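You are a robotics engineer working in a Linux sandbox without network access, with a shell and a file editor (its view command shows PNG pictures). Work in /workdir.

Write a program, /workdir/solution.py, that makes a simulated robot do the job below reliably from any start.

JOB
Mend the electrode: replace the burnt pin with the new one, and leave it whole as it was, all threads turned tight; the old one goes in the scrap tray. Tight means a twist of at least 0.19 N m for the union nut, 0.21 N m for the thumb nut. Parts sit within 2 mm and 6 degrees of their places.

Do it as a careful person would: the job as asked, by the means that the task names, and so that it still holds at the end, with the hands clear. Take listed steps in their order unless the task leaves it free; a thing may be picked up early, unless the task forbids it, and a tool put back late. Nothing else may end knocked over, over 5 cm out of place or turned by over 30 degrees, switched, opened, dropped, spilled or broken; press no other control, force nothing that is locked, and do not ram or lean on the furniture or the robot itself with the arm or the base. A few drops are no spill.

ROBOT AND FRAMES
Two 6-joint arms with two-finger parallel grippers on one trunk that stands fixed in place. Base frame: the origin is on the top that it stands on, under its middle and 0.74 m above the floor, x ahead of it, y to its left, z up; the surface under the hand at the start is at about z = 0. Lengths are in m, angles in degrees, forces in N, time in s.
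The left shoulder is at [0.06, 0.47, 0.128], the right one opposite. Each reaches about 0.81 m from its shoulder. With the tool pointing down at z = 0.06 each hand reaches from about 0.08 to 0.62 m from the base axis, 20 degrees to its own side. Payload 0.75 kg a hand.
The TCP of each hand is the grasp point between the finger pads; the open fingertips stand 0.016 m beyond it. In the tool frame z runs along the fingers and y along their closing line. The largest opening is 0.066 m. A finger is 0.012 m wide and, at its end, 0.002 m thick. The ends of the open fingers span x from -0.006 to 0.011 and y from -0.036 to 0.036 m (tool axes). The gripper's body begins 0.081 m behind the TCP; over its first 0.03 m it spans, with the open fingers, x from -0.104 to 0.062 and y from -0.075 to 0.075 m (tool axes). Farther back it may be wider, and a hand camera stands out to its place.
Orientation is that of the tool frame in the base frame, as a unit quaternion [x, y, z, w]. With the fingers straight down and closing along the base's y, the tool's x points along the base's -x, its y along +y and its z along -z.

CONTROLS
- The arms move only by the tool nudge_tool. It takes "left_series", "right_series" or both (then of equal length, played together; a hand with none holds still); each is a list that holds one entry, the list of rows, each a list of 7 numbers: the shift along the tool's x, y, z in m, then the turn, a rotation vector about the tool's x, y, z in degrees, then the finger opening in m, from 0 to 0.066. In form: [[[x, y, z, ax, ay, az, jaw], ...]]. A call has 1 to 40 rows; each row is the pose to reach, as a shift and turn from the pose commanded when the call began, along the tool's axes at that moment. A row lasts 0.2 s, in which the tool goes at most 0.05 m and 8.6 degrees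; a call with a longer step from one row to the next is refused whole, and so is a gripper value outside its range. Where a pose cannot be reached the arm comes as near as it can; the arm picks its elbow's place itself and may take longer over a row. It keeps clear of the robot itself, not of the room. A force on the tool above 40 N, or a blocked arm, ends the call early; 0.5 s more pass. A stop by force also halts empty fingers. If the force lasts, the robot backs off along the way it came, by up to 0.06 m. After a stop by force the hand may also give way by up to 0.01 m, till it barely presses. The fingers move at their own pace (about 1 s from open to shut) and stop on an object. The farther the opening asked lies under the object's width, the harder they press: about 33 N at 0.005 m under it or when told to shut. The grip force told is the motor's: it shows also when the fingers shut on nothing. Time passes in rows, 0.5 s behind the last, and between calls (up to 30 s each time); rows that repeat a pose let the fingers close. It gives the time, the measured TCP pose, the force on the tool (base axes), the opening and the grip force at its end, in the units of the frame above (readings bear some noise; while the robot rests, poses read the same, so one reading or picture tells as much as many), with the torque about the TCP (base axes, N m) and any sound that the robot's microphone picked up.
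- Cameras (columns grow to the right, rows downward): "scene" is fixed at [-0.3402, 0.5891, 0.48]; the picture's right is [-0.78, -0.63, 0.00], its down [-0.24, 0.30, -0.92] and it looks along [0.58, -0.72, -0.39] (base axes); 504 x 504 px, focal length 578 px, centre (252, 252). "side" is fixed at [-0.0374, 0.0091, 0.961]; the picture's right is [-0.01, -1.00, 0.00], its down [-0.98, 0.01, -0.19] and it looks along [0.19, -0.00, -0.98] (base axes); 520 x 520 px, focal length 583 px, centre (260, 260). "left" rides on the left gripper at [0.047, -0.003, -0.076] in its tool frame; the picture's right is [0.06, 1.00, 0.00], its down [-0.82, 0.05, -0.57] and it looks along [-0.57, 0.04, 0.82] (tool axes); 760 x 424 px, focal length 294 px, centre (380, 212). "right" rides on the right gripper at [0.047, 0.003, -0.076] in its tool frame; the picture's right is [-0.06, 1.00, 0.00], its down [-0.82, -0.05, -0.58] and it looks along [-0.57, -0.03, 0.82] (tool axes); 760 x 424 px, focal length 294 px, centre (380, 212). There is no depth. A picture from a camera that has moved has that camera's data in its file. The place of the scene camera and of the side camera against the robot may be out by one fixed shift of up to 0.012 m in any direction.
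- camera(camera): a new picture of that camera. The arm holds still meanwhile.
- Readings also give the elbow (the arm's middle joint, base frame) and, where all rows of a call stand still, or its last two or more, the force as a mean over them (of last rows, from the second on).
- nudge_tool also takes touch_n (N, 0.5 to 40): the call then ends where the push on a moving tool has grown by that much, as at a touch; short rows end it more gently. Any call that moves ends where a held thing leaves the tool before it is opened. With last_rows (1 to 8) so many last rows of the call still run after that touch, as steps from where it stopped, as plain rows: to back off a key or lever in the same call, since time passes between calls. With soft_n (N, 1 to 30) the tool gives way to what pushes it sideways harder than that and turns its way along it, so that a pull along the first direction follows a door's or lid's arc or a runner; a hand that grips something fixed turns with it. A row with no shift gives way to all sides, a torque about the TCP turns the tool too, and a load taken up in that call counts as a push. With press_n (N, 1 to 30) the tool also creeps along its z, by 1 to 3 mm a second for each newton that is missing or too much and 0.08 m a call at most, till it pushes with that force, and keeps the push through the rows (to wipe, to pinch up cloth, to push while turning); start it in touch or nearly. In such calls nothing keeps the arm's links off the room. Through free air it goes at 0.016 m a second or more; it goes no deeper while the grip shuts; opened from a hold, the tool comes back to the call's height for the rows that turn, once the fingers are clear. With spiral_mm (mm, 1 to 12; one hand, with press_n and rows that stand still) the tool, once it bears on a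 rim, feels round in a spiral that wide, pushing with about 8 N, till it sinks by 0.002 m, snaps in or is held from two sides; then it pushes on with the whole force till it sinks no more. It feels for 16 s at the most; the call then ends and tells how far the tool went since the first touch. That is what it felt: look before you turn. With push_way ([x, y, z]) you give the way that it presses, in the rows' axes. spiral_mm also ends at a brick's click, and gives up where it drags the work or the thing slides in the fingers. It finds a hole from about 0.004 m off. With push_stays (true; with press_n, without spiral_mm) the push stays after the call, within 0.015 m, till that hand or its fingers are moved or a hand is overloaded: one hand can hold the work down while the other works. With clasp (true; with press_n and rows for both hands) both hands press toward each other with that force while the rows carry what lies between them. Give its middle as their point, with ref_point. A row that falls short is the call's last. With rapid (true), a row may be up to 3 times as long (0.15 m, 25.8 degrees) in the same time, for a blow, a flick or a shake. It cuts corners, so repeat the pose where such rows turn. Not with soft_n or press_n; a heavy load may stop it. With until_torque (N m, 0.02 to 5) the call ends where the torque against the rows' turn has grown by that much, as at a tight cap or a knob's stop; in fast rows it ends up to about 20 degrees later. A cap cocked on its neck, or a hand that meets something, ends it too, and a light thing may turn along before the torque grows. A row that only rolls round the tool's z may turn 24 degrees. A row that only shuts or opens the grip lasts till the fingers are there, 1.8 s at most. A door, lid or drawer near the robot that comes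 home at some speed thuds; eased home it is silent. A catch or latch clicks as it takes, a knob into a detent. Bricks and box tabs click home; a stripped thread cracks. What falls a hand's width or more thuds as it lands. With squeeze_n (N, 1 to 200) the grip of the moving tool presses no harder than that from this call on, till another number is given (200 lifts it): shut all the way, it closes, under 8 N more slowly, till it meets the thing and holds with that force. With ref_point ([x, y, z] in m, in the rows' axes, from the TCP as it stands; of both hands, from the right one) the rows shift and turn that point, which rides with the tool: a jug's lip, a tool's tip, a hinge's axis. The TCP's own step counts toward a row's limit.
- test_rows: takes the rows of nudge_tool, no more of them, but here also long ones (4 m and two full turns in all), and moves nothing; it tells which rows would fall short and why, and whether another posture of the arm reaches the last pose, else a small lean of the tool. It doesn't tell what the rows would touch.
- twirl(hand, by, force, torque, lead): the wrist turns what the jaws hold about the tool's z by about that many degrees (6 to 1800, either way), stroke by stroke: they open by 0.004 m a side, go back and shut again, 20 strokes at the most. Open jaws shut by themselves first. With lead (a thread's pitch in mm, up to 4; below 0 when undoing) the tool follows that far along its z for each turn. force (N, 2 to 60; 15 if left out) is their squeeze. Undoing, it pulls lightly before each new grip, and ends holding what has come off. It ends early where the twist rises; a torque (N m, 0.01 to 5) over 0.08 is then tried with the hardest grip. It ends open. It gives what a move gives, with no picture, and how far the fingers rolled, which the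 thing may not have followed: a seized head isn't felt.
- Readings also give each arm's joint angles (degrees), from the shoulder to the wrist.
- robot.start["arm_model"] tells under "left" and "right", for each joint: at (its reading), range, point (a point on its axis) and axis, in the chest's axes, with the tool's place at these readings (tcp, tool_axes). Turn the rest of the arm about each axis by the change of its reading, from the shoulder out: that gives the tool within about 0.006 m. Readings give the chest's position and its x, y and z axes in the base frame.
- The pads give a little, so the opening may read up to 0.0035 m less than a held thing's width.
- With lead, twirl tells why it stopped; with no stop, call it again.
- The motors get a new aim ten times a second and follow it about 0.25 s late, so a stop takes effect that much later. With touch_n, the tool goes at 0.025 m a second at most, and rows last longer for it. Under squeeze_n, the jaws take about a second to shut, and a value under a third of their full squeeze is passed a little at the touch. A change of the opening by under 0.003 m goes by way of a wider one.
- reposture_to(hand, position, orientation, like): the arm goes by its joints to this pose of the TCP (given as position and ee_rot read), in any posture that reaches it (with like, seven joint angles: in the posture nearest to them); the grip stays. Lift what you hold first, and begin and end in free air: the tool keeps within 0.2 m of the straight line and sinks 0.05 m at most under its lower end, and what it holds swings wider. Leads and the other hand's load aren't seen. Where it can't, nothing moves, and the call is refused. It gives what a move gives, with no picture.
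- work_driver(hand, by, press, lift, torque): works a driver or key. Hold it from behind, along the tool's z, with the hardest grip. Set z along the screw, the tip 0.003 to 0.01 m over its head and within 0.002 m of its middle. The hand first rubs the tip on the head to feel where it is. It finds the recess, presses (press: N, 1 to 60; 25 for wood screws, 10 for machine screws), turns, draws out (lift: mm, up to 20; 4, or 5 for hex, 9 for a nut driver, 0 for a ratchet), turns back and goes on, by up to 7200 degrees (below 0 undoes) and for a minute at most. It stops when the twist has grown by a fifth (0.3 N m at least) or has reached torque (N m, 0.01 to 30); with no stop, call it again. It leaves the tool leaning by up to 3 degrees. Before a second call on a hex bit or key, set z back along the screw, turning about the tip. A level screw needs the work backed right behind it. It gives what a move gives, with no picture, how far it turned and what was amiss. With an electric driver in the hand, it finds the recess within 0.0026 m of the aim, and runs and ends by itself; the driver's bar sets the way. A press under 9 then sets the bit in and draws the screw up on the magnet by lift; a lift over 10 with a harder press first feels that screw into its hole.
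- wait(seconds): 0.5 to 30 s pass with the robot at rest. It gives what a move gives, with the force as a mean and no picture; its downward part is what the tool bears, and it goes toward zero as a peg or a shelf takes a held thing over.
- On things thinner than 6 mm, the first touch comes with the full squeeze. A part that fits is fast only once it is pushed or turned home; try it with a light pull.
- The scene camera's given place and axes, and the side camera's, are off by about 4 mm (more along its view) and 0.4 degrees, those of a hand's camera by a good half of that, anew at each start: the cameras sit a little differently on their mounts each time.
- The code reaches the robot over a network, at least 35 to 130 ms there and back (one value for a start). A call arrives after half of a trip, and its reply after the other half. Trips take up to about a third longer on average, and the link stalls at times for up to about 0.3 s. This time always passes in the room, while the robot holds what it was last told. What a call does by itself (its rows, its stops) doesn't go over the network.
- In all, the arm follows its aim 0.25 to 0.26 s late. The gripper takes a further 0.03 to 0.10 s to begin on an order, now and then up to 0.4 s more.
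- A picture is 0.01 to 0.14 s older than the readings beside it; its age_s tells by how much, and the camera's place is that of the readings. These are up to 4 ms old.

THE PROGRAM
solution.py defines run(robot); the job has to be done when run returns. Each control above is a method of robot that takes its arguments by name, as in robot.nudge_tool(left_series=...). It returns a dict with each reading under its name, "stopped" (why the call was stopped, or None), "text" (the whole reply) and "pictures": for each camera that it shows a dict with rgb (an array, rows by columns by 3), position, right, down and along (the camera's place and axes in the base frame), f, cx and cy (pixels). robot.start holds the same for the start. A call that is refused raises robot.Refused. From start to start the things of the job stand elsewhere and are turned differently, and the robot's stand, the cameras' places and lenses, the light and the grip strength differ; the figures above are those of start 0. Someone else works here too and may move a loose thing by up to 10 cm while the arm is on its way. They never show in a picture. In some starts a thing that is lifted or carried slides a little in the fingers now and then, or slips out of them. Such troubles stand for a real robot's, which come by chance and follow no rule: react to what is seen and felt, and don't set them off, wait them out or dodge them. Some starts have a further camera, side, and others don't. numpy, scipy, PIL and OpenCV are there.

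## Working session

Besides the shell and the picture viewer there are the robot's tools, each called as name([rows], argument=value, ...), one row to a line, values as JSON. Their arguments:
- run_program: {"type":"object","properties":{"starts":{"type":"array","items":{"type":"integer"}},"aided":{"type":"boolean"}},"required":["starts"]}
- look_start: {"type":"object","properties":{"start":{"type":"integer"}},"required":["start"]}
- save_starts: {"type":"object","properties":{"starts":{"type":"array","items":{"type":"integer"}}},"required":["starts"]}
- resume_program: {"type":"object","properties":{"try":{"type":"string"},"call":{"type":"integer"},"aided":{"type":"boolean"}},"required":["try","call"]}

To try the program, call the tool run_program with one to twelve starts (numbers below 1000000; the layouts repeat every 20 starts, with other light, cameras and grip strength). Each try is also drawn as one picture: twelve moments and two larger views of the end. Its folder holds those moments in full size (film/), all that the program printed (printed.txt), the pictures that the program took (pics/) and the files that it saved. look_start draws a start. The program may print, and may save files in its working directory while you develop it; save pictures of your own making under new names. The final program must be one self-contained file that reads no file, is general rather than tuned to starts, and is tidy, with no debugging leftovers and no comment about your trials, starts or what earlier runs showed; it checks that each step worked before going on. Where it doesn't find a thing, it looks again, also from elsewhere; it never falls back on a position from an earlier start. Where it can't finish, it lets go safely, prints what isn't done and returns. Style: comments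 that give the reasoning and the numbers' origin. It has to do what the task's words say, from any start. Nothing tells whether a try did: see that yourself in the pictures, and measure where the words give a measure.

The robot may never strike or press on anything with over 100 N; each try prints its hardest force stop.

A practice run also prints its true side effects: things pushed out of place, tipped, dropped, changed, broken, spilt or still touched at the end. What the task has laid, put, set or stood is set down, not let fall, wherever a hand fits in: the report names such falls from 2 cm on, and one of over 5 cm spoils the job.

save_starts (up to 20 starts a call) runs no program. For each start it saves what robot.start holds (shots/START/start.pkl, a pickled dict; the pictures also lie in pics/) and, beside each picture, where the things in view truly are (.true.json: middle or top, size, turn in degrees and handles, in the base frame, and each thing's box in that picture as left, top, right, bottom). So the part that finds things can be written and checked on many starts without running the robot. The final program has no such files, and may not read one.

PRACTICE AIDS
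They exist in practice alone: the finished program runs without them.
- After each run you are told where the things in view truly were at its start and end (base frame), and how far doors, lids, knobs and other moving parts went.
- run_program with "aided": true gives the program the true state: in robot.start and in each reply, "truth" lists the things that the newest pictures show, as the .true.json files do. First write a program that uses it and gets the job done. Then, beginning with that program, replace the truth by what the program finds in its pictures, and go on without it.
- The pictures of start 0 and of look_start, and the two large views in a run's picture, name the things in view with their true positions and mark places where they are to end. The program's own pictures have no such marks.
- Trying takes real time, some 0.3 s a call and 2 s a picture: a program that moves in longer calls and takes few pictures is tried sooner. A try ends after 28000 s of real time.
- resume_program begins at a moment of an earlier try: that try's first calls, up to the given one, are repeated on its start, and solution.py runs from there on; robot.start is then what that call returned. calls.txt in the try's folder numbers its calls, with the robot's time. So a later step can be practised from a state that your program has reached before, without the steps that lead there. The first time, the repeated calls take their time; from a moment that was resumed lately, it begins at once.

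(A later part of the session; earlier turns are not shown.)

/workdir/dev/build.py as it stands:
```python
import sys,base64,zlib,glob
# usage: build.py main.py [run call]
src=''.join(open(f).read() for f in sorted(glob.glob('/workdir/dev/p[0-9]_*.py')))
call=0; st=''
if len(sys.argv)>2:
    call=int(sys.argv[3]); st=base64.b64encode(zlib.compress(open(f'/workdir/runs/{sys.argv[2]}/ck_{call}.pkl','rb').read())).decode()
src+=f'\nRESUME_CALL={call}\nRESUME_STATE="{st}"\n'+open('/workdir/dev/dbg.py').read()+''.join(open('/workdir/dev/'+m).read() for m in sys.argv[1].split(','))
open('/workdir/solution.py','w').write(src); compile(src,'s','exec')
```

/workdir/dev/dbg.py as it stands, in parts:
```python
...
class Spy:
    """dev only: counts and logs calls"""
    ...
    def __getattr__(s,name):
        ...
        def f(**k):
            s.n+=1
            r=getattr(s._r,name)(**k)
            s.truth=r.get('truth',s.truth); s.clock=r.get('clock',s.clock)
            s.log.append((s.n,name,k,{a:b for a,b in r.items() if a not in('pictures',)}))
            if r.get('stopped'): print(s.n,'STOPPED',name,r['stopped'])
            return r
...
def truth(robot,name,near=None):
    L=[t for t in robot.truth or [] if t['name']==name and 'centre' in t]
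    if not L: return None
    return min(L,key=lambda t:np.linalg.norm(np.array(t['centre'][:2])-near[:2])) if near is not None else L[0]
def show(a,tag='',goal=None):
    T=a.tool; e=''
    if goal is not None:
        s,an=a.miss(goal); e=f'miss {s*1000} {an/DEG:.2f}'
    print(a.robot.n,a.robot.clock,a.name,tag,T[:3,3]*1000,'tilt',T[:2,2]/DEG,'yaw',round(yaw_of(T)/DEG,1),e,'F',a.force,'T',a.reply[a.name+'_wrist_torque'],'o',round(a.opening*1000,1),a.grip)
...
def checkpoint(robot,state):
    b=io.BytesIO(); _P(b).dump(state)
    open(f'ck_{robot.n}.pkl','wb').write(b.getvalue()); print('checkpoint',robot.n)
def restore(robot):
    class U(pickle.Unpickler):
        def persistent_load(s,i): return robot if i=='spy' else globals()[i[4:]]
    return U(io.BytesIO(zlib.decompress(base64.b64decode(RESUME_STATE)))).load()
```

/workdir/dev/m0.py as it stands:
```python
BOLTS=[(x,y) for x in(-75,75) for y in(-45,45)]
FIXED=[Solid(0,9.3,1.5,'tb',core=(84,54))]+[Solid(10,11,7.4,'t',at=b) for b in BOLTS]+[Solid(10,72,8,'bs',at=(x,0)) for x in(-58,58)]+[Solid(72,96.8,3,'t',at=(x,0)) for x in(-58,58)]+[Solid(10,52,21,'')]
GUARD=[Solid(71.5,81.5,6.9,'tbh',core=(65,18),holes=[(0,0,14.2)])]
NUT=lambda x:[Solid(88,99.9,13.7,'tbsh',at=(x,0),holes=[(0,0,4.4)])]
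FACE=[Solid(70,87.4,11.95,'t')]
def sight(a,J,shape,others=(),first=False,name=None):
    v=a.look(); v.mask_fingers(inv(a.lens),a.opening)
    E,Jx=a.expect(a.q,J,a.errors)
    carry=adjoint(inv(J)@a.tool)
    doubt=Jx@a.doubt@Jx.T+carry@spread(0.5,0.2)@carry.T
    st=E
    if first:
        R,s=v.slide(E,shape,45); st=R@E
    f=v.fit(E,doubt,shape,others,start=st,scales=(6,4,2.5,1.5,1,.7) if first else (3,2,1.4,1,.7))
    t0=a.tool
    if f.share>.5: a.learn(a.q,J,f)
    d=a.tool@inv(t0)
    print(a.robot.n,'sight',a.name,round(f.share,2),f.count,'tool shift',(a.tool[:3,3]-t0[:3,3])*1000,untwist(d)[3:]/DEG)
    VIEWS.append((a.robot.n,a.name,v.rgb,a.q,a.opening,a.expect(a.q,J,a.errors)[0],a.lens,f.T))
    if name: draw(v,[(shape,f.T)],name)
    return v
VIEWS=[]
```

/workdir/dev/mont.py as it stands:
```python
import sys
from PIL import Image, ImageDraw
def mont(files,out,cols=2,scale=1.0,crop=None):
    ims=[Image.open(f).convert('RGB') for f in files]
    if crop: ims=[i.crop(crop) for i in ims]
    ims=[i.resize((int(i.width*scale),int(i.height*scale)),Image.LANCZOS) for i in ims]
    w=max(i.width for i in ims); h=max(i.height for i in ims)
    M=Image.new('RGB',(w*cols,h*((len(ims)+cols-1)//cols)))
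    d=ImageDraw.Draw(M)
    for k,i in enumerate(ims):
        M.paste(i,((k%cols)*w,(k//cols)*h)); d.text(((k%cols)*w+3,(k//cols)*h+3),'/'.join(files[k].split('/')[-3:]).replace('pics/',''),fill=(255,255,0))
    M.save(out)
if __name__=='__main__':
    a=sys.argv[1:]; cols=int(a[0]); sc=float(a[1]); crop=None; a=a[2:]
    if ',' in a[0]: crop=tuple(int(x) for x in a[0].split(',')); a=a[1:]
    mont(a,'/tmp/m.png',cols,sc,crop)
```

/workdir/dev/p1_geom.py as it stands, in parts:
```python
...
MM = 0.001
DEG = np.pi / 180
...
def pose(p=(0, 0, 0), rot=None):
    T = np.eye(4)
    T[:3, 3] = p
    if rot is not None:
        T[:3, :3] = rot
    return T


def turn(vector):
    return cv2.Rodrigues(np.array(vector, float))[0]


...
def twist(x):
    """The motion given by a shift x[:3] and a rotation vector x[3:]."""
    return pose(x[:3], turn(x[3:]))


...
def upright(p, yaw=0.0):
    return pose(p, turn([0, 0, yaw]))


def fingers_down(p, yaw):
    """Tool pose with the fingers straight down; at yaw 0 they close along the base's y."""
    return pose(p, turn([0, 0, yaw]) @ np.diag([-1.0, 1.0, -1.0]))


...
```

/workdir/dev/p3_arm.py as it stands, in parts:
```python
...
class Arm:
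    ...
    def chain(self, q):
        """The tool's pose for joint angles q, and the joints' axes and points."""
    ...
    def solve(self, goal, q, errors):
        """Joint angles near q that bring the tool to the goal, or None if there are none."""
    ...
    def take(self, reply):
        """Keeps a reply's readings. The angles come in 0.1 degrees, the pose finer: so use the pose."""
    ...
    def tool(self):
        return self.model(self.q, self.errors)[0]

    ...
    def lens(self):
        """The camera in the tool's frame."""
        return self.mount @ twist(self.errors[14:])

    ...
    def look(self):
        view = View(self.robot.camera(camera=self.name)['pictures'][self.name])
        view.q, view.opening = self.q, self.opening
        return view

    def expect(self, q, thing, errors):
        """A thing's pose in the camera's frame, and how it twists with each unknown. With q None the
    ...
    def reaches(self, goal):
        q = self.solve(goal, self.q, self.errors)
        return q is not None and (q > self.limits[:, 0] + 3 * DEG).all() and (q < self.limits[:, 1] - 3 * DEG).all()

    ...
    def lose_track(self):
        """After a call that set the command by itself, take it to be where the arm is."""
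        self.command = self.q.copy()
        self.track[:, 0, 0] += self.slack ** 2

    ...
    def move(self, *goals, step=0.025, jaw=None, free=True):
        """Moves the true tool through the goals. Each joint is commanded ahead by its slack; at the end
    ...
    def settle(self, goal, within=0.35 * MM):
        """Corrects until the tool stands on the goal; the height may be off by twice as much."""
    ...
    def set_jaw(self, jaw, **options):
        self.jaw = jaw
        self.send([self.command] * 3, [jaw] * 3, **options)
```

```bash
cd /workdir; cat > dev/m3.py <<'E'
def run(robot):
    robot=Spy(robot)
    try: main(robot)
    finally: pickle.dump((robot.log,VIEWS),open('log.pkl','wb'))
def rows_(a,rows,**o):
    a.take(a.robot.nudge_tool(**{a.name+'_series':[rows]},**o))
    if a.reply['stopped']: a.lose_track()
    else: a.command=a.solve(a.chain(a.command)[0]@twist(np.r_[rows[-1][:3],np.array(rows[-1][3:6])*DEG]),a.command+np.r_[0,0,0,0,0,rows[-1][5]*DEG],np.zeros(20))
    a.jaw=rows[-1][6]
def roll(a,ang,jaw,rate=23.5,hold=0,pre=[],dz=0,**o):
    n=int(np.ceil(abs(ang)/rate))
    rows=[[0,0,0,0,0,0,j] for j in pre]+[[0,0,-dz*k/n,0,0,-ang*k/n,jaw] for k in range(1,n+1)]
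    rows+=[rows[-1]]*hold
    rows_(a,rows,**o)
def go(a,p,yaw=0,fine=False,**k):
    G=fingers_down(p,yaw*DEG); a.move(G,**k)
    if fine: a.settle(G,.6*MM)
    show(a,'go',G)
def snap(a,J):
    v=a.look(); VIEWS.append((a.robot.n,a.name,v.rgb,a.q,a.opening,a.expect(a.q,J,a.errors)[0],a.lens,None)); print(a.robot.n,'snap')
def unyaw(a):
    roll(a,a.q[5]/DEG-79,a.jaw)
def undo(a,w,n,name,near):
    roll(a,a.q[5]/DEG-160,w)
    for i in range(16):
        roll(a,325,0,pre=[0],dz=.0011); show(a,'rolled')
        if i>=n:
            z=a.tool[2,3]
            rows_(a,[[0,0,-.01,0,0,0,0]]*2); show(a,'pull')
            if a.tool[2,3]-z>.002: return
            rows_(a,[[0,0,.01,0,0,0,0]])
        roll(a,-325,w,pre=[w])
        if n<3: a.look(); print(truth(a.robot,name,near))
def park(a,J,xy,z,w,up=.15,yaw=0):
    p=a.tool[:3,3]
    a.move(upright([0,0,up-p[2]])@a.tool,step=.012); unyaw(a) if not yaw else 0
    snap(a,J)
    go(a,[*xy,up],yaw); go(a,[*xy,z+.015],yaw); go(a,[*xy,z-.002],yaw,step=.005,free=False)
    a.set_jaw(w); go(a,[*xy,z+.05],yaw); snap(a,J);  go(a,[*xy,.15],yaw)
    checkpoint(a.robot,(A,J))
def main(robot):
    global A
    A,J=restore(robot); a=A['right']; c=J[:3,3]; a.jaw=0
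    park(a,J,[.13,-.14],.103-.082,.04)
    go(a,c+[0,.058,.14],jaw=.04); sight(a,J,FIXED+GUARD+NUT(-58)+FACE); go(a,c+[0,.058,.125],fine=True); go(a,c+[0,.058,.103],fine=True,step=.006)
    undo(a,.034,6,'thumb nut',c+[0,.058,0])
    park(a,J,[.13,-.21],.103-.082,.04)
    go(a,c+[0,0,.17],90,jaw=.064); sight(a,J,FIXED+GUARD+FACE); go(a,c+[0,0,.13],90,fine=True); go(a,c+[0,0,.087],90,fine=True,step=.008)
    a.set_jaw(0); show(a,'shut')
    park(a,J,[.04,-.22],.087-.072,.064,yaw=90)
    for d,yaw in (([-.02,-.03,.17],0),([0,0,.13],60),([0,0,.12],0)):
        go(a,c+d,yaw,jaw=.054); sight(a,J,FIXED+FACE)
    go(a,c+[0,0,.10],0,fine=True); go(a,c+[0,0,.073],0,fine=True,step=.006); snap(a,J)
    checkpoint(robot,(A,J))
    undo(a,.048,1,'union nut',c)
    checkpoint(robot,(A,J))
    park(a,J,[.13,-.28],.073-.052,.054,up=.16)
    for d,yaw in (([-.02,-.03,.17],0),([0,0,.13],60),([0,0,.12],0)):
        go(a,c+d,yaw,jaw=.054); sight(a,J,FIXED+FACE)
    checkpoint(robot,(A,J))
E
python3 dev/build.py m0.py,m3.py 007_start0 111
```

```text
(no output)
```

resume_program(try="007_start0", call=111, aided=true)

```text
refused: call: 1 to 110 in that try
```

```bash
cd /workdir; cut -c1-190 runs/008*/printed.txt | head -90; tail -1 runs/008*/calls.txt
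```

```text
cut: 'runs/008*/printed.txt': No such file or directory
tail: cannot open 'runs/008*/calls.txt' for reading: No such file or directory
```

```bash
cd /workdir; python3 - <<'E'
s=open('dev/dbg.py').read()
s=s.replace("""            s.n+=1
            r=getattr(s._r,name)(**k)
""","""            r=getattr(s._r,name)(**k)
            s.n+=1
""")
open('dev/dbg.py','w').write(s)
E
cp runs/007_start0/ck_111.pkl runs/007_start0/ck_110.pkl; python3 dev/build.py m0.py,m3.py 007_start0 110
```

```text
(no output)
```

resume_program(try="007_start0", call=110, aided=true)

```text
start 0: the program ran to its end; ended at 423 s after 107 calls; force stops 0; side effects: none; picture: runs/008_start0/film.png
truly, at the start (base frame, m): new pin middle [0.21, -0.19, 0.037], turned -90.0 degrees; copper electrode face middle [0.15, 0.0, 0.074], turned -90.0 degrees; spatter guard middle [0.15, 0.0, 0.077], turned -90.0 degrees; union nut middle [0.15, 0.0, 0.061], turned -90.0 degrees; thumb nut middle [0.15, 0.058, 0.091], turned -90.0 degrees; thumb nut middle [0.15, -0.058, 0.091], turned -90.0 degrees; burnt pin middle [0.15, 0.0, 0.073], turned -90.0 degrees; scrap tray top [0.21, 0.26, 0.004], turned -87.0 degrees; leaflet middle [0.455, 0.018, 0.133], turned -79.0 degrees; scrap tray middle [0.21, 0.26, 0.014], turned -87.0 degrees
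truly, at the end (base frame, m): new pin middle [0.21, -0.19, 0.037], turned -90.0 degrees; copper electrode face middle [0.15, -0.001, 0.074], turned -89.0 degrees; spatter guard middle [0.041, -0.219, 0.005], turned -90.0 degrees; thumb nut middle [0.132, -0.21, 0.009], turned 133.0 degrees; thumb nut middle [0.148, -0.12, 0.012], turned -143.0 degrees; burnt pin middle [0.15, 0.0, 0.073], turned -90.0 degrees; scrap tray top [0.21, 0.26, 0.004], turned -87.0 degrees; scrap tray middle [0.21, 0.26, 0.014], turned -87.0 degrees; leaflet middle [0.455, 0.018, 0.133], turned -79.0 degrees
yaw -119.5  F [-2.5 -8.1 -0.4] T [0.02, -0.3, -0.03] o 40.5 33.2
191 369.6 right pull [149.74  -0.08  75.92] tilt [-0.23 -0.63] yaw -119.3  F [ -2.8 -11.7 -13. ] T [0.26, -0.2, -0.04] o 40.3 33.3
{'name': 'union nut', 'centre': [0.15, 0.0, 0.064], 'size': [0.042, 0.042, 0.018], 'yaw': -167.0, 'tilt': 0, 'foot_top_z': [0.055, 0.073]}
195 378.7 right rolled [150.81   1.13  75.82] tilt [0.16 0.04] yaw -120.0  F [-0.5  2.8 -0.5] T [-0.22, -0.16, -0.03] o 40.7 32.4
196 379.7 right pull [150.72   0.94  76.2 ] tilt [ 0.12 -0.12] yaw -119.7  F [ -1.7  -5.  -15.8] T [0.27, -0.22, -0.05] o 40.7 32.5
{'name': 'union nut', 'centre': [0.15, 0.0, 0.065], 'size': [0.042, 0.042, 0.018], 'yaw': 159.0, 'tilt': 0, 'foot_top_z': [0.056, 0.074]}
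200 388.3 right rolled [150.33   0.53  77.1 ] tilt [-0.08  0.  ] yaw -119.3  F [-1.3 -3.5  0.2] T [-0.14, -0.05, 0.04] o 41.4 32.8
201 389.3 right pull [149.97  -1.15  80.61] tilt [-0.27 -0.79] yaw -119.3  F [-0.9 -6.2 -6.1] T [0.25, -0.12, 0.0] o 41.4 32.8
checkpoint 201
204 snap
205 399.3 right go [ 129.48 -281.38  161.65] tilt [0.24 0.76] yaw -0.0 miss [ 0.52  1.38 -1.65] 0.80 F [-0.7 -2.6 -1.8] T [-0.07, -0.07, 0.03] o 41.4 32.5
206 402.1 right go [ 129.98 -278.95   36.76] tilt [-0.17  0.14] yaw 0.3 miss [ 0.02 -1.05 -0.76] 0.40 F [-0.2 -0.2 -3.1] T [0.14, -0.12, 0.02] o 41.4 33.2
207 404.6 right go [ 130.3  -278.92   20.45] tilt [-0.22  0.05] yaw -0.1 miss [-0.3  -1.08 -1.45] 0.23 F [1.6 2.5 6. ] T [-0.39, 0.19, -0.06] o 41.4 32.8
209 409.1 right go [ 129.61 -280.09   71.38] tilt [0.02 0.23] yaw -0.0 miss [ 0.39  0.09 -0.38] 0.24 F [-0.5 -0.7 -0.6] T [-0.09, -0.04, 0.01] o 54.4 0.0
210 snap
211 411.6 right go [ 129.63 -279.87  149.23] tilt [-0.22  0.07] yaw -0.2 miss [ 0.37 -0.13  0.77] 0.30 F [ 0.6  0.  -1. ] T [-0.24, 0.17, -0.01] o 54.4 0.1
checkpoint 211
212 415.5 right go [129.66 -29.89 166.75] tilt [-0.12 -0.65] yaw -0.0 miss [ 0.34 -0.11  3.25] 0.66 F [-0.8 -4.4 -2.4] T [0.13, -0.06, -0.03] o 54.4 0.0
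213 sight right 0.77 525 tool shift [0.01 0.3  0.03] [-0.04 -0.02 -0.04]
214 419.1 right go [149.83   1.13 129.47] tilt [-0.1   0.07] yaw 59.9 miss [ 0.17 -1.13  0.53] 0.15 F [0.9 6.7 2.1] T [-0.23, 0.15, 0.01] o 54.4 0.0
215 sight right 0.82 427 tool shift [-0.2  -0.09  0.06] [-0.01 -0.04  0.03]
216 422.8 right go [149.62  -1.34 119.84] tilt [ 0.09 -0.27] yaw 0.3 miss [0.38 1.34 0.16] 0.42 F [0.8 1.8 0.6] T [-0.29, -0.05, 0.03] o 54.4 0.1
217 sight right 0.71 436 tool shift [0.19 0.13 0.06] [-0.03  0.02  0.  ]
checkpoint 217
```

```bash
cd /workdir; cut -c1-170 runs/008*/printed.txt | head -78; ls runs/008*/pics | grep png | tr '\n' ' '
```

```text
113 snap
114 STOPPED nudge_tool stopped in row 9 (right hand): the held thing left the tool; the commanded pose is now the measured one
114 199.4 right go [ 128.66 -139.9   151.18] tilt [-0.02  0.04] yaw -1.1 miss [ 1.34 -0.1  -1.18] 1.06 F [-1.  -4.5 -1.7] T [0.2, -0.15, 0.01] o 0.0 23.5
115 202.0 right go [ 130.85 -139.59   34.65] tilt [-0.01 -0.18] yaw -0.1 miss [-0.85 -0.41  1.35] 0.21 F [ 1.1  5.2 -1.3] T [0.04, 0.11, -0.04] o 0.0 23.5
116 204.4 right go [ 128.71 -139.91   19.7 ] tilt [-0.03 -0.06] yaw 0.5 miss [ 1.29 -0.09 -0.7 ] 0.50 F [-0.3 -1.7 -2.5] T [0.14, -0.01, -0.01] o 0.0 23.3
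118 208.4 right go [ 129.4  -139.61   69.98] tilt [-0.08 -0.07] yaw 0.0 miss [ 0.6  -0.39  1.02] 0.11 F [ 0.2  1.7 -1.8] T [-0.06, -0.1, 0.05] o 40.0 0.0
119 snap
120 211.0 right go [ 129.67 -140.12  150.07] tilt [-0.   -0.09] yaw -0.0 miss [ 0.33  0.12 -0.07] 0.09 F [1.3 7.6 0.9] T [-0.22, -0.05, -0.02] o 40.0 0.0
checkpoint 120
121 214.3 right go [150.53  56.79 141.53] tilt [ 0.08 -0.15] yaw -0.0 miss [-0.53  1.21 -1.53] 0.17 F [ -3.2 -21.4  -6.9] T [0.28, 0.07, -0.01] o 40.0 0.2
122 sight right 0.79 658 tool shift [-0.08 -0.23  0.14] [ 0.25 -0.17 -0.09]
125 219.2 right go [149.53  57.69 125.33] tilt [ 0.02 -0.13] yaw 0.0 miss [ 0.47  0.31 -0.33] 0.14 F [0.4 2.4 3. ] T [-0.32, -0.03, -0.01] o 40.0 0.0
130 227.3 right go [150.    58.48 102.64] tilt [ 0.13 -0.02] yaw -0.0 miss [ 0.   -0.48  0.36] 0.14 F [ -3.  -12.9  -3.8] T [0.2, 0.07, -0.01] o 40.0 0.1
132 232.5 right rolled [150.88  59.69 103.97] tilt [0.05 0.41] yaw -118.3  F [0.8 3.5 0.6] T [-0.04, 0.26, 0.01] o 26.3 33.0
134 240.2 right rolled [150.29  58.09 105.52] tilt [-0.05 -0.06] yaw -118.4  F [ 4.  16.3  9.1] T [-0.16, 0.14, -0.06] o 26.3 33.9
136 247.8 right rolled [150.79  58.7  107.05] tilt [0.02 0.26] yaw -118.4  F [ 0.9  0.6 -0.2] T [-0.06, 0.12, -0.03] o 26.5 33.4
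138 255.4 right rolled [150.39  58.71 108.04] tilt [-0.08  0.19] yaw -118.4  F [ -3.4 -16.   -5.1] T [0.24, 0.18, -0.03] o 27.0 32.9
140 263.0 right rolled [150.99  59.61 109.17] tilt [0.05 0.41] yaw -118.5  F [-0.7 -7.6 -2.7] T [0.09, 0.22, -0.01] o 26.5 33.1
142 270.6 right rolled [151.19  59.92 111.19] tilt [0.09 0.57] yaw -118.5  F [2.5 9.2 5. ] T [-0.09, 0.33, -0.04] o 26.2 33.3
144 278.3 right rolled [151.    58.93 112.06] tilt [0.12 0.31] yaw -118.1  F [ 0.  -0.5  0.4] T [-0.22, 0.04, -0.04] o 26.4 32.7
145 279.3 right pull [150.2   57.86 119.53] tilt [ 0.11 -0.1 ] yaw -118.0  F [ -3.4 -17.4  -6. ] T [0.26, 0.0, -0.02] o 26.4 32.8
148 snap
149 288.3 right go [ 129.14 -210.08  149.97] tilt [0.   0.75] yaw -0.2 miss [0.86 0.08 0.03] 0.78 F [-0.5 -0.9 -0.8] T [-0.17, -0.05, 0.02] o 26.3 32.5
150 290.9 right go [ 130.59 -209.28   35.97] tilt [-0.02 -0.01] yaw 0.4 miss [-0.59 -0.72  0.03] 0.36 F [ 1.1  3.8 -2.9] T [0.12, 0.03, -0.02] o 26.3 33.2
151 293.3 right go [ 129.95 -208.8    23.08] tilt [0.06 0.24] yaw 0.2 miss [ 0.05 -1.2  -4.08] 0.29 F [-0.7 -2.7 13.8] T [-0.35, 0.04, 0.05] o 26.3 32.7
153 297.6 right go [ 129.78 -210.16   72.16] tilt [0.04 0.32] yaw 0.4 miss [ 0.22  0.16 -1.16] 0.50 F [-1.2 -3.2 -1. ] T [0.18, -0.18, 0.02] o 40.3 0.1
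154 snap
155 300.2 right go [ 129.74 -210.17  150.52] tilt [0.01 0.29] yaw -0.1 miss [ 0.26  0.17 -0.52] 0.30 F [-0.7 -3.4 -1.3] T [0.0, -0.12, 0.02] o 40.3 0.1
checkpoint 155
156 304.4 right go [149.47   0.68 165.77] tilt [ 0.16 -0.74] yaw 90.1 miss [ 0.53 -0.68  4.23] 0.77 F [-1.6 -6.7 -3.4] T [0.12, -0.14, -0.01] o 64.3 0.0
157 sight right 0.85 436 tool shift [-0.41  0.22 -0.21] [-0.05 -0.17  0.05]
160 309.4 right go [149.78  -0.33 129.9 ] tilt [-0.09 -0.24] yaw 90.0 miss [0.22 0.33 0.1 ] 0.26 F [-1.  -7.3 -3. ] T [0.03, -0.05, -0.03] o 64.3 0.1
161 312.3 right go [149.91   0.42  87.72] tilt [-0.03  0.01] yaw 90.1 miss [ 0.09 -0.42 -0.72] 0.10 F [3.  8.5 1.7] T [-0.29, -0.02, 0.0] o 64.3 0.1
162 313.7 right shut [149.91   0.32  87.72] tilt [-0.03  0.01] yaw 90.1  F [1.  7.3 1.2] T [-0.27, -0.04, 0.0] o 49.1 33.5
164 snap
165 320.3 right go [  40.41 -219.65  151.61] tilt [0.1  1.04] yaw 89.8 miss [-0.41 -0.35 -1.61] 1.06 F [-0.9  1.8 -1.8] T [0.1, 0.06, -0.06] o 49.1 32.4
166 322.9 right go [  39.99 -220.21   29.72] tilt [ 0.17 -0.19] yaw 90.2 miss [0.01 0.21 0.28] 0.30 F [ 0.6 -4.2 -3.2] T [0.22, 0.1, -0.07] o 49.1 32.0
167 325.4 right go [  40.38 -218.3    16.64] tilt [0.13 0.13] yaw 90.4 miss [-0.38 -1.7  -3.64] 0.41 F [ 1.8 -3.7 13.4] T [-0.28, 0.45, 0.09] o 49.1 32.8
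169 329.2 right go [  39.57 -219.07   65.59] tilt [0.23 0.31] yaw 90.4 miss [ 0.43 -0.93 -0.59] 0.54 F [-0.8  0.7 -0.8] T [-0.05, -0.05, 0.06] o 64.1 0.1
170 snap
171 331.8 right go [  40.34 -220.96  149.92] tilt [0.04 0.3 ] yaw 89.8 miss [-0.34  0.96  0.08] 0.38 F [ 0.  -4.2 -2.4] T [0.26, 0.12, -0.03] o 64.1 0.0
checkpoint 171
172 336.0 right go [128.79 -29.42 166.92] tilt [-0.37 -0.88] yaw 0.0 miss [ 1.21 -0.58  3.08] 0.95 F [-0.7 -2.  -1.4] T [-0.07, -0.05, -0.04] o 54.1 0.0
173 sight right 0.76 515 tool shift [0.13 0.02 0.12] [-0.04  0.03  0.  ]
174 339.7 right go [148.83   1.21 129.34] tilt [ 0.03 -0.06] yaw 59.8 miss [ 1.17 -1.21  0.66] 0.23 F [2.2 7.8 1.3] T [0.05, -0.12, -0.03] o 54.1 0.0
175 sight right 0.8 433 tool shift [-0.17 -0.17 -0.14] [ 0.07 -0.06  0.06]
176 343.3 right go [150.3   -1.58 117.96] tilt [-0.19 -0.32] yaw 0.3 miss [-0.3   1.58  2.04] 0.48 F [-0.5  0.9 -0.7] T [-0.2, 0.0, -0.01] o 54.1 0.0
177 sight right 0.72 442 tool shift [ 0.08 -0.02  0.11] [-0.04  0.    0.01]
181 349.7 right go [149.91  -0.52  99.62] tilt [0.   0.01] yaw -0.1 miss [0.09 0.52 0.38] 0.09 F [-1.  -7.2 -3. ] T [0.28, -0.18, 0.05] o 54.1 0.2
184 355.3 right go [150.14  -0.01  72.31] tilt [-0.01 -0.1 ] yaw -0.0 miss [-0.14  0.01  0.69] 0.11 F [-1.3  0.1 -0.7] T [-0.13, -0.09, 0.01] o 54.1 0.1
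185 snap
checkpoint 185
187 360.7 right rolled [149.91   0.31  73.5 ] tilt [-0.03 -0.09] yaw -119.6  F [-1.9 -6.2 -0.3] T [0.43, -0.07, -0.05] o 40.3 30.3
{'name': 'union nut', 'centre': [0.15, 0.0, 0.062], 'size': [0.042, 0.042, 0.018], 'yaw': -134.0, 'tilt': 0, 'foot_top_z': [0.053, 0.071]}
190 368.6 right rolled [150.12   0.32  75.2 ] tilt [-0.03 -0.09] yaw -119.5  F [-2.5 -8.1 -0.4] T [0.02, -0.3, -0.03] o 40.5 33.2
191 369.6 right pull [149.74  -0.08  75.92] tilt [-0.23 -0.63] yaw -119.3  F [ -2.8 -11.7 -13. ] T [0.26, -0.2, -0.04] o 40.3 33.3
{'name': 'union nut', 'centre': [0.15, 0.0, 0.064], 'size': [0.042, 0.042, 0.018], 'yaw': -167.0, 'tilt': 0, 'foot_top_z': [0.055, 0.073]}
195 378.7 right rolled [150.81   1.13  75.82] tilt [0.16 0.04] yaw -120.0  F [-0.5  2.8 -0.5] T [-0.22, -0.16, -0.03] o 40.7 32.4
196 379.7 right pull [150.72   0.94  76.2 ] tilt [ 0.12 -0.12] yaw -119.7  F [ -1.7  -5.  -15.8] T [0.27, -0.22, -0.05] o 40.7 32.5
{'name': 'union nut', 'centre': [0.15, 0.0, 0.065], 'size': [0.042, 0.042, 0.018], 'yaw': 159.0, 'tilt': 0, 'foot_top_z': [0.056, 0.074]}
200 388.3 right rolled [150.33   0.53  77.1 ] tilt [-0.08  0.  ] yaw -119.3  F [-1.3 -3.5  0.2] T [-0.14, -0.05, 0.04] o 41.4 32.8
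201 389.3 right pull [149.97  -1.15  80.61] tilt [-0.27 -0.79] yaw -119.3  F [-0.9 -6.2 -6.1] T [0.25, -0.12, 0.0] o 41.4 32.8
checkpoint 201
204 snap
205 399.3 right go [ 129.48 -281.38  161.65] tilt [0.24 0.76] yaw -0.0 miss [ 0.52  1.38 -1.65] 0.80 F [-0.7 -2.6 -1.8] T [-0.07, -0.07, 0.03] o 41.4 32.5
206 402.1 right go [ 129.98 -278.95   36.76] tilt [-0.17  0.14] yaw 0.3 miss [ 0.02 -1.05 -0.76] 0.40 F [-0.2 -0.2 -3.1] T [0.14, -0.12, 0.02] o 41.4 33.2
207 404.6 right go [ 130.3  -278.92   20.45] tilt [-0.22  0.05] yaw -0.1 miss [-0.3  -1.08 -1.45] 0.23 F [1.6 2.5 6. ] T [-0.39, 0.19, -0.06] o 41.4 32.8
209 409.1 right go [ 129.61 -280.09   71.38] tilt [0.02 0.23] yaw -0.0 miss [ 0.39  0.09 -0.38] 0.24 F [-0.5 -0.7 -0.6] T [-0.09, -0.04, 0.01] o 54.4 0.0
210 snap
211 411.6 right go [ 129.63 -279.87  149.23] tilt [-0.22  0.07] yaw -0.2 miss [ 0.37 -0.13  0.77] 0.30 F [ 0.6  0.  -1. ] T [-0.24, 0.17, -0.01] o 54.4 0.1
checkpoint 211
212 415.5 right go [129.66 -29.89 166.75] tilt [-0.12 -0.65] yaw -0.0 miss [ 0.34 -0.11  3.25] 0.66 F [-0.8 -4.4 -2.4] T [0.13, -0.06, -0.03] o 54.4 0.0
213 sight right 0.77 525 tool shift [0.01 0.3  0.03] [-0.04 -0.02 -0.04]
214 419.1 right go [149.83   1.13 129.47] tilt [-0.1   0.07] yaw 59.9 miss [ 0.17 -1.13  0.53] 0.15 F [0.9 6.7 2.1] T [-0.23, 0.15, 0.01] o 54.4 0.0
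215 sight right 0.82 427 tool shift [-0.2  -0.09  0.06] [-0.01 -0.04  0.03]
216 422.8 right go [149.62  -1.34 119.84] tilt [ 0.09 -0.27] yaw 0.3 miss [0.38 1.34 0.16] 0.42 F [0.8 1.8 0.6] T [-0.29, -0.05, 0.03] o 54.4 0.1
217 sight right 0.71 436 tool shift [0.19 0.13 0.06] [-0.03  0.02  0.  ]
checkpoint 217
141_right.png 144_right.png 151_right.png 155_right.png 185_right.png 192_right.png 196_right.png 203_right.png 210_right.png 213_right.png 215_right.png 218_right.png 226_right.png 231_right.png 236_right.png 242_right.png 247_right.png 254_right.png 257_right.png 259_right.png 261_right.png 
```

View /workdir/runs/008_start0/film.png

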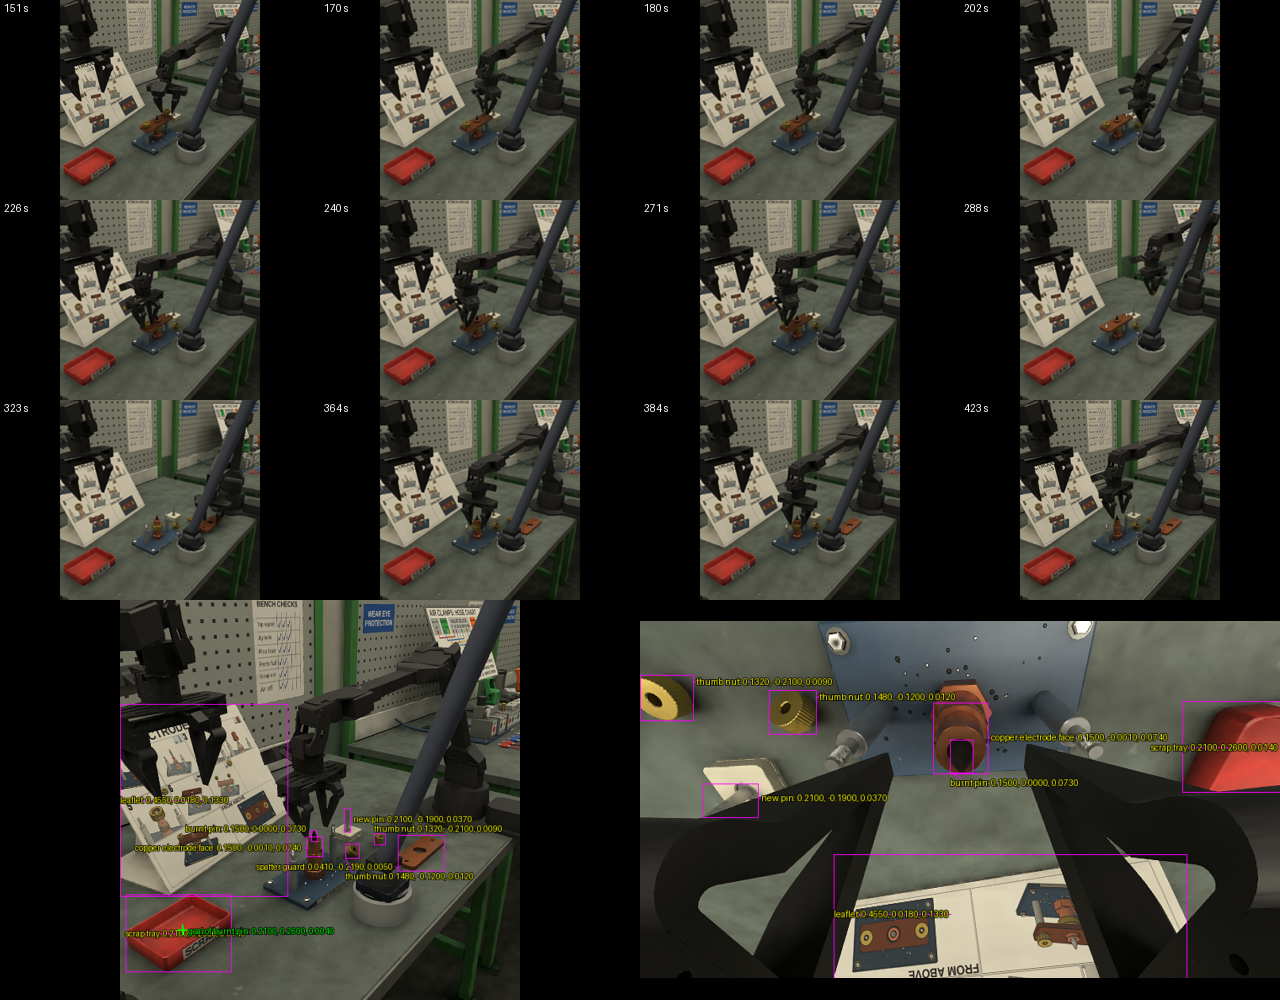

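```bash
cd /workdir/runs/008_start0; python3 - <<'E'
import pickle
log,V=pickle.load(open('log.pkl','rb'))
for n,name,k,r in log:
    if 110<n<116 and name!='camera': print(n,name,[[round(x,4) for x in row] for row in k['right_series'][0]][:12],{a:b for a,b in r.items() if a.startswith('right') or a in('sound','stopped','clock')}); print([l for l in r['text'].split('\n') if not l.startswith(('left','right','chest'))])
E
python3 ../../dev/mont.py 2 1 pics/141_right.png pics/144_right.png pics/151_right.png pics/185_right.png pics/203_right.png pics/210_right.png pics/247_right.png pics/254_right.png
```

```text
111 nudge_tool [[0.0009, -0.0006, -0.0107, -0.1035, 0.4549, 0.497, 0.0], [0.0005, -0.0007, -0.0201, -0.0987, 0.4537, 0.4757, 0.0], [0.0001, -0.0008, -0.0294, -0.0945, 0.4526, 0.4541, 0.0], [-0.0002, -0.0009, -0.0355, -0.0921, 0.4519, 0.44, 0.0], [-0.0003, -0.0009, -0.0378, -0.0913, 0.4517, 0.4345, 0.0], [-0.0003, -0.0009, -0.0388, -0.0909, 0.4516, 0.4323, 0.0], [-0.0003, -0.0009, -0.0388, -0.0909, 0.4516, 0.4323, 0.0], [-0.0003, -0.0009, -0.0388, -0.0909, 0.4516, 0.4323, 0.0], [-0.0012, -0.0007, -0.0328, -0.2261, -0.3471, 0.4448, 0.0]] {'stopped': None, 'clock': 194.2, 'right_position': [0.1541, -0.0651, 0.1457], 'right_ee_rot': [0.838, 0.545, -0.02, 0.009], 'right_force': [1.5, 2.5, -2.4], 'right_wrist_torque': [-0.17, 0.16, 0.0], 'right_opening': 0.0263, 'right_grip_force': 33.2, 'right_joint angles': [76.6, 13.9, 0.0, 87.6, 0.8, 80.9, -169.7], 'right_elbow': [0.09, -0.3439, 0.4049], "right joints allow a turn about the tool's z of": [340.0, 0.0]}
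['clock: 194.2']
112 nudge_tool [[0, 0, 0.0, 0, 0, np.float64(22.6136), 0], [0, 0, 0.0, 0, 0, np.float64(45.2272), 0], [0, 0, 0.0, 0, 0, np.float64(67.8407), 0], [0, 0, 0.0, 0, 0, np.float64(90.4543), 0], [0, 0, 0.0, 0, 0, np.float64(113.0679), 0], [0, 0, 0.0, 0, 0, np.float64(135.6815), 0], [0, 0, 0.0, 0, 0, np.float64(158.2951), 0], [0, 0, 0.0, 0, 0, np.float64(180.9087), 0], [0, 0, 0.0, 0, 0, np.float64(203.5222), 0], [0, 0, 0.0, 0, 0, np.float64(226.1358), 0], [0, 0, 0.0, 0, 0, np.float64(248.7494), 0]] {'stopped': None, 'clock': 197.0, 'right_position': [0.1542, -0.065, 0.1462], 'right_ee_rot': [0.018, 1.0, -0.018, -0.01], 'right_force': [-0.2, -3.1, -3.7], 'right_wrist_torque': [0.1, 0.04, -0.03], 'right_opening': 0.0263, 'right_grip_force': 33.4, 'right_joint angles': [76.6, 13.9, 0.0, 87.5, 0.7, 80.9, 78.5], 'right_elbow': [0.09, -0.3439, 0.4049], "right joints allow a turn about the tool's z of": [90.0, -250.0]}
['clock: 197.0']
114 nudge_tool [[0.0055, -0.0225, 0.0001, -0.1561, -0.0652, -1.0977, 0.0], [0.0101, -0.0431, -0.0004, -0.3689, -0.1083, -2.0782, 0.0], [0.015, -0.0636, -0.001, -0.6033, -0.0558, -3.0404, 0.0], [0.0179, -0.077, -0.0013, -0.7419, -0.0834, -3.6817, 0.0], [0.0191, -0.0822, -0.0015, -0.7952, -0.0939, -3.9288, 0.0], [0.0196, -0.0842, -0.0015, -0.8164, -0.0981, -4.0277, 0.0], [0.0196, -0.0842, -0.0015, -0.8164, -0.0981, -4.0277, 0.0], [0.0196, -0.0842, -0.0015, -0.8164, -0.0981, -4.0277, 0.0], [0.018, -0.0827, -0.0002, -0.4931, -0.1174, -3.788, 0.0]] {'stopped': 'stopped in row 9 (right hand): the held thing left the tool; the commanded pose is now the measured one', 'clock': 199.4, 'right_position': [0.1317, -0.1463, 0.1532], 'right_ee_rot': [-0.007, 1.0, -0.01, -0.009], 'right_force': [-1.0, -4.5, -1.7], 'right_wrist_torque': [0.2, -0.15, 0.01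], 'right_opening': 0.0, 'right_grip_force': 23.5, 'right_joint angles': [77.1, -2.5, 0.0, 107.5, 0.7, 76.3, 76.0], 'right_elbow': [0.07, -0.4251, 0.4298], "right joints allow a turn about the tool's z of": [100.0, -250.0]}
['clock: 199.4', 'heard: thud', 'stopped in row 9 (right hand): the held thing left the tool; the commanded pose is now the measured one']
115 nudge_tool [[-0.0013, -0.001, 0.0283, 0.8278, 0.1889, -0.1174, 0.0], [-0.002, -0.0008, 0.0513, 0.8384, 0.168, -0.2749, 0.0], [-0.0028, -0.0005, 0.0743, 0.8501, 0.1429, -0.4341, 0.0], [-0.0035, -0.0002, 0.0973, 0.8627, 0.1139, -0.5953, 0.0], [-0.0043, -0.0001, 0.1122, 0.8926, 0.0135, -0.7581, 0.0], [-0.0045, -0.0001, 0.118, 0.8959, 0.0062, -0.8008, 0.0], [-0.0046, -0.0, 0.1203, 0.8973, 0.0032, -0.8179, 0.0], [-0.0046, -0.0, 0.1203, 0.8973, 0.0032, -0.8179, 0.0], [-0.0046, -0.0, 0.1203, 0.8973, 0.0032, -0.8179, 0.0], [-0.0041, 0.0031, 0.1153, 0.0601, -0.1328, -0.7965, 0.0]] {'stopped': None, 'clock': 202.0, 'right_position': [0.1346, -0.145, 0.0365], 'right_ee_rot': [-0.013, 1.0, -0.012, -0.008], 'right_force': [1.1, 5.2, -1.3], 'right_wrist_torque': [0.04, 0.11, -0.04], 'right_opening': 0.0, 'right_grip_force': 23.5, 'right_joint angles': [76.7, 7.8, 0.0, 119.3, 0.7, 54.4, 74.8], 'right_elbow': [0.0829, -0.3729, 0.4171], "right joints allow a turn about the tool's z of": [100.0, -250.0]}
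['clock: 202.0']
```

View /tmp/m.png

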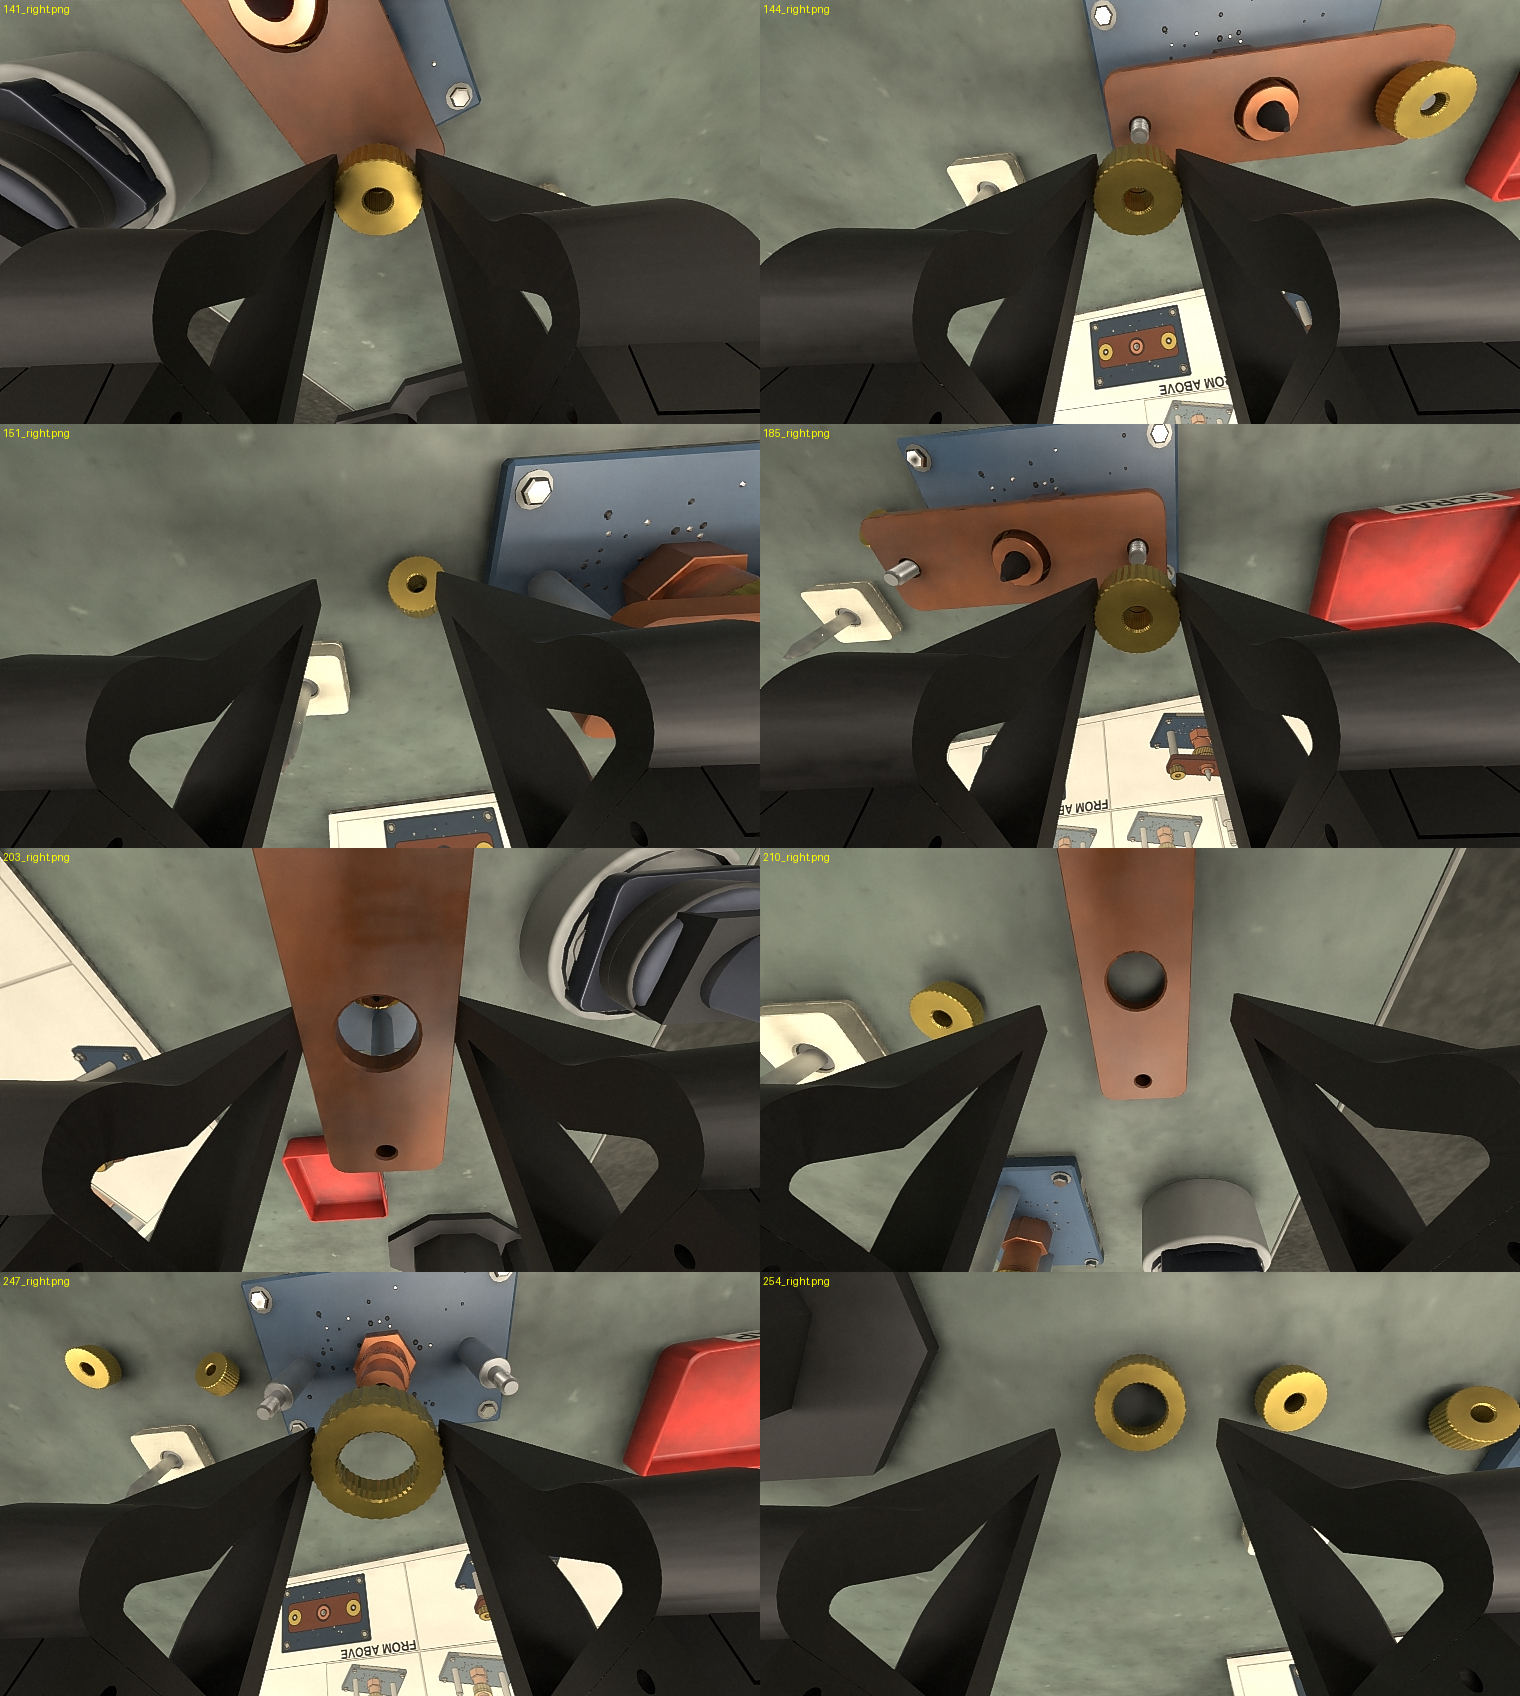

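```bash
cd /workdir/runs/008_start0; python3 ../../dev/mont.py 3 2.5 280,20,480,260 pics/257_right.png pics/259_right.png pics/261_right.png pics/213_right.png pics/215_right.png pics/226_right.png; cd /workdir; cat > dev/m4.py <<'E'
def side(a,J,p,d,el,yaw,jaw=.066):
    # camera looks at p from distance d, elevation el
    R=turn([0,0,yaw*DEG])@turn([0,(55-el)*DEG*-1,0])@np.diag([-1.,1,-1])
    look=R@a.lens[:3,2]; cam=np.array(p)-d*look
    G=pose(cam-R@a.lens[:3,3],R)
    print('side',G[:3,3],a.reaches(G))
    if a.reaches(G):
        a.move(G,jaw=jaw); snap(a,J)
def main(robot):
    global A
    A,J=restore(robot); a=A['right']; c=J[:3,3]
    go(a,c+[0,0,.125],0,fine=True,jaw=.04); go(a,c+[0,0,.091],0,fine=True,step=.006)
    a.set_jaw(0); show(a,'shut')
    park(a,J,[.21,-.28],.091-.060,.04,up=.16)
    for d,yaw in (([-.03,-.0,.15],0),([0,0.0,.13],60),([-.03,0,.11],0),([0,-.03,.12],90),([-.015,0,.125],0)):
        go(a,c+d,yaw,jaw=.054); sight(a,J,FIXED)
    checkpoint(robot,(A,J))
    for p in ([.21,-.28],[.21,-.19],[.13,-.21],[.13,-.28]):
        go(a,[p[0]-.04,p[1],.13],0,jaw=.066); snap(a,J)
        go(a,[p[0]-.03,p[1],.10],0); snap(a,J)
        go(a,[p[0],p[1]-.03,.10],90); snap(a,J)
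    go(a,c+[0,0,.15],0)
    checkpoint(robot,(A,J))
E
python3 dev/build.py m0.py,m3.py,m4.py 008_start0 217
```

```text
(no output)
```

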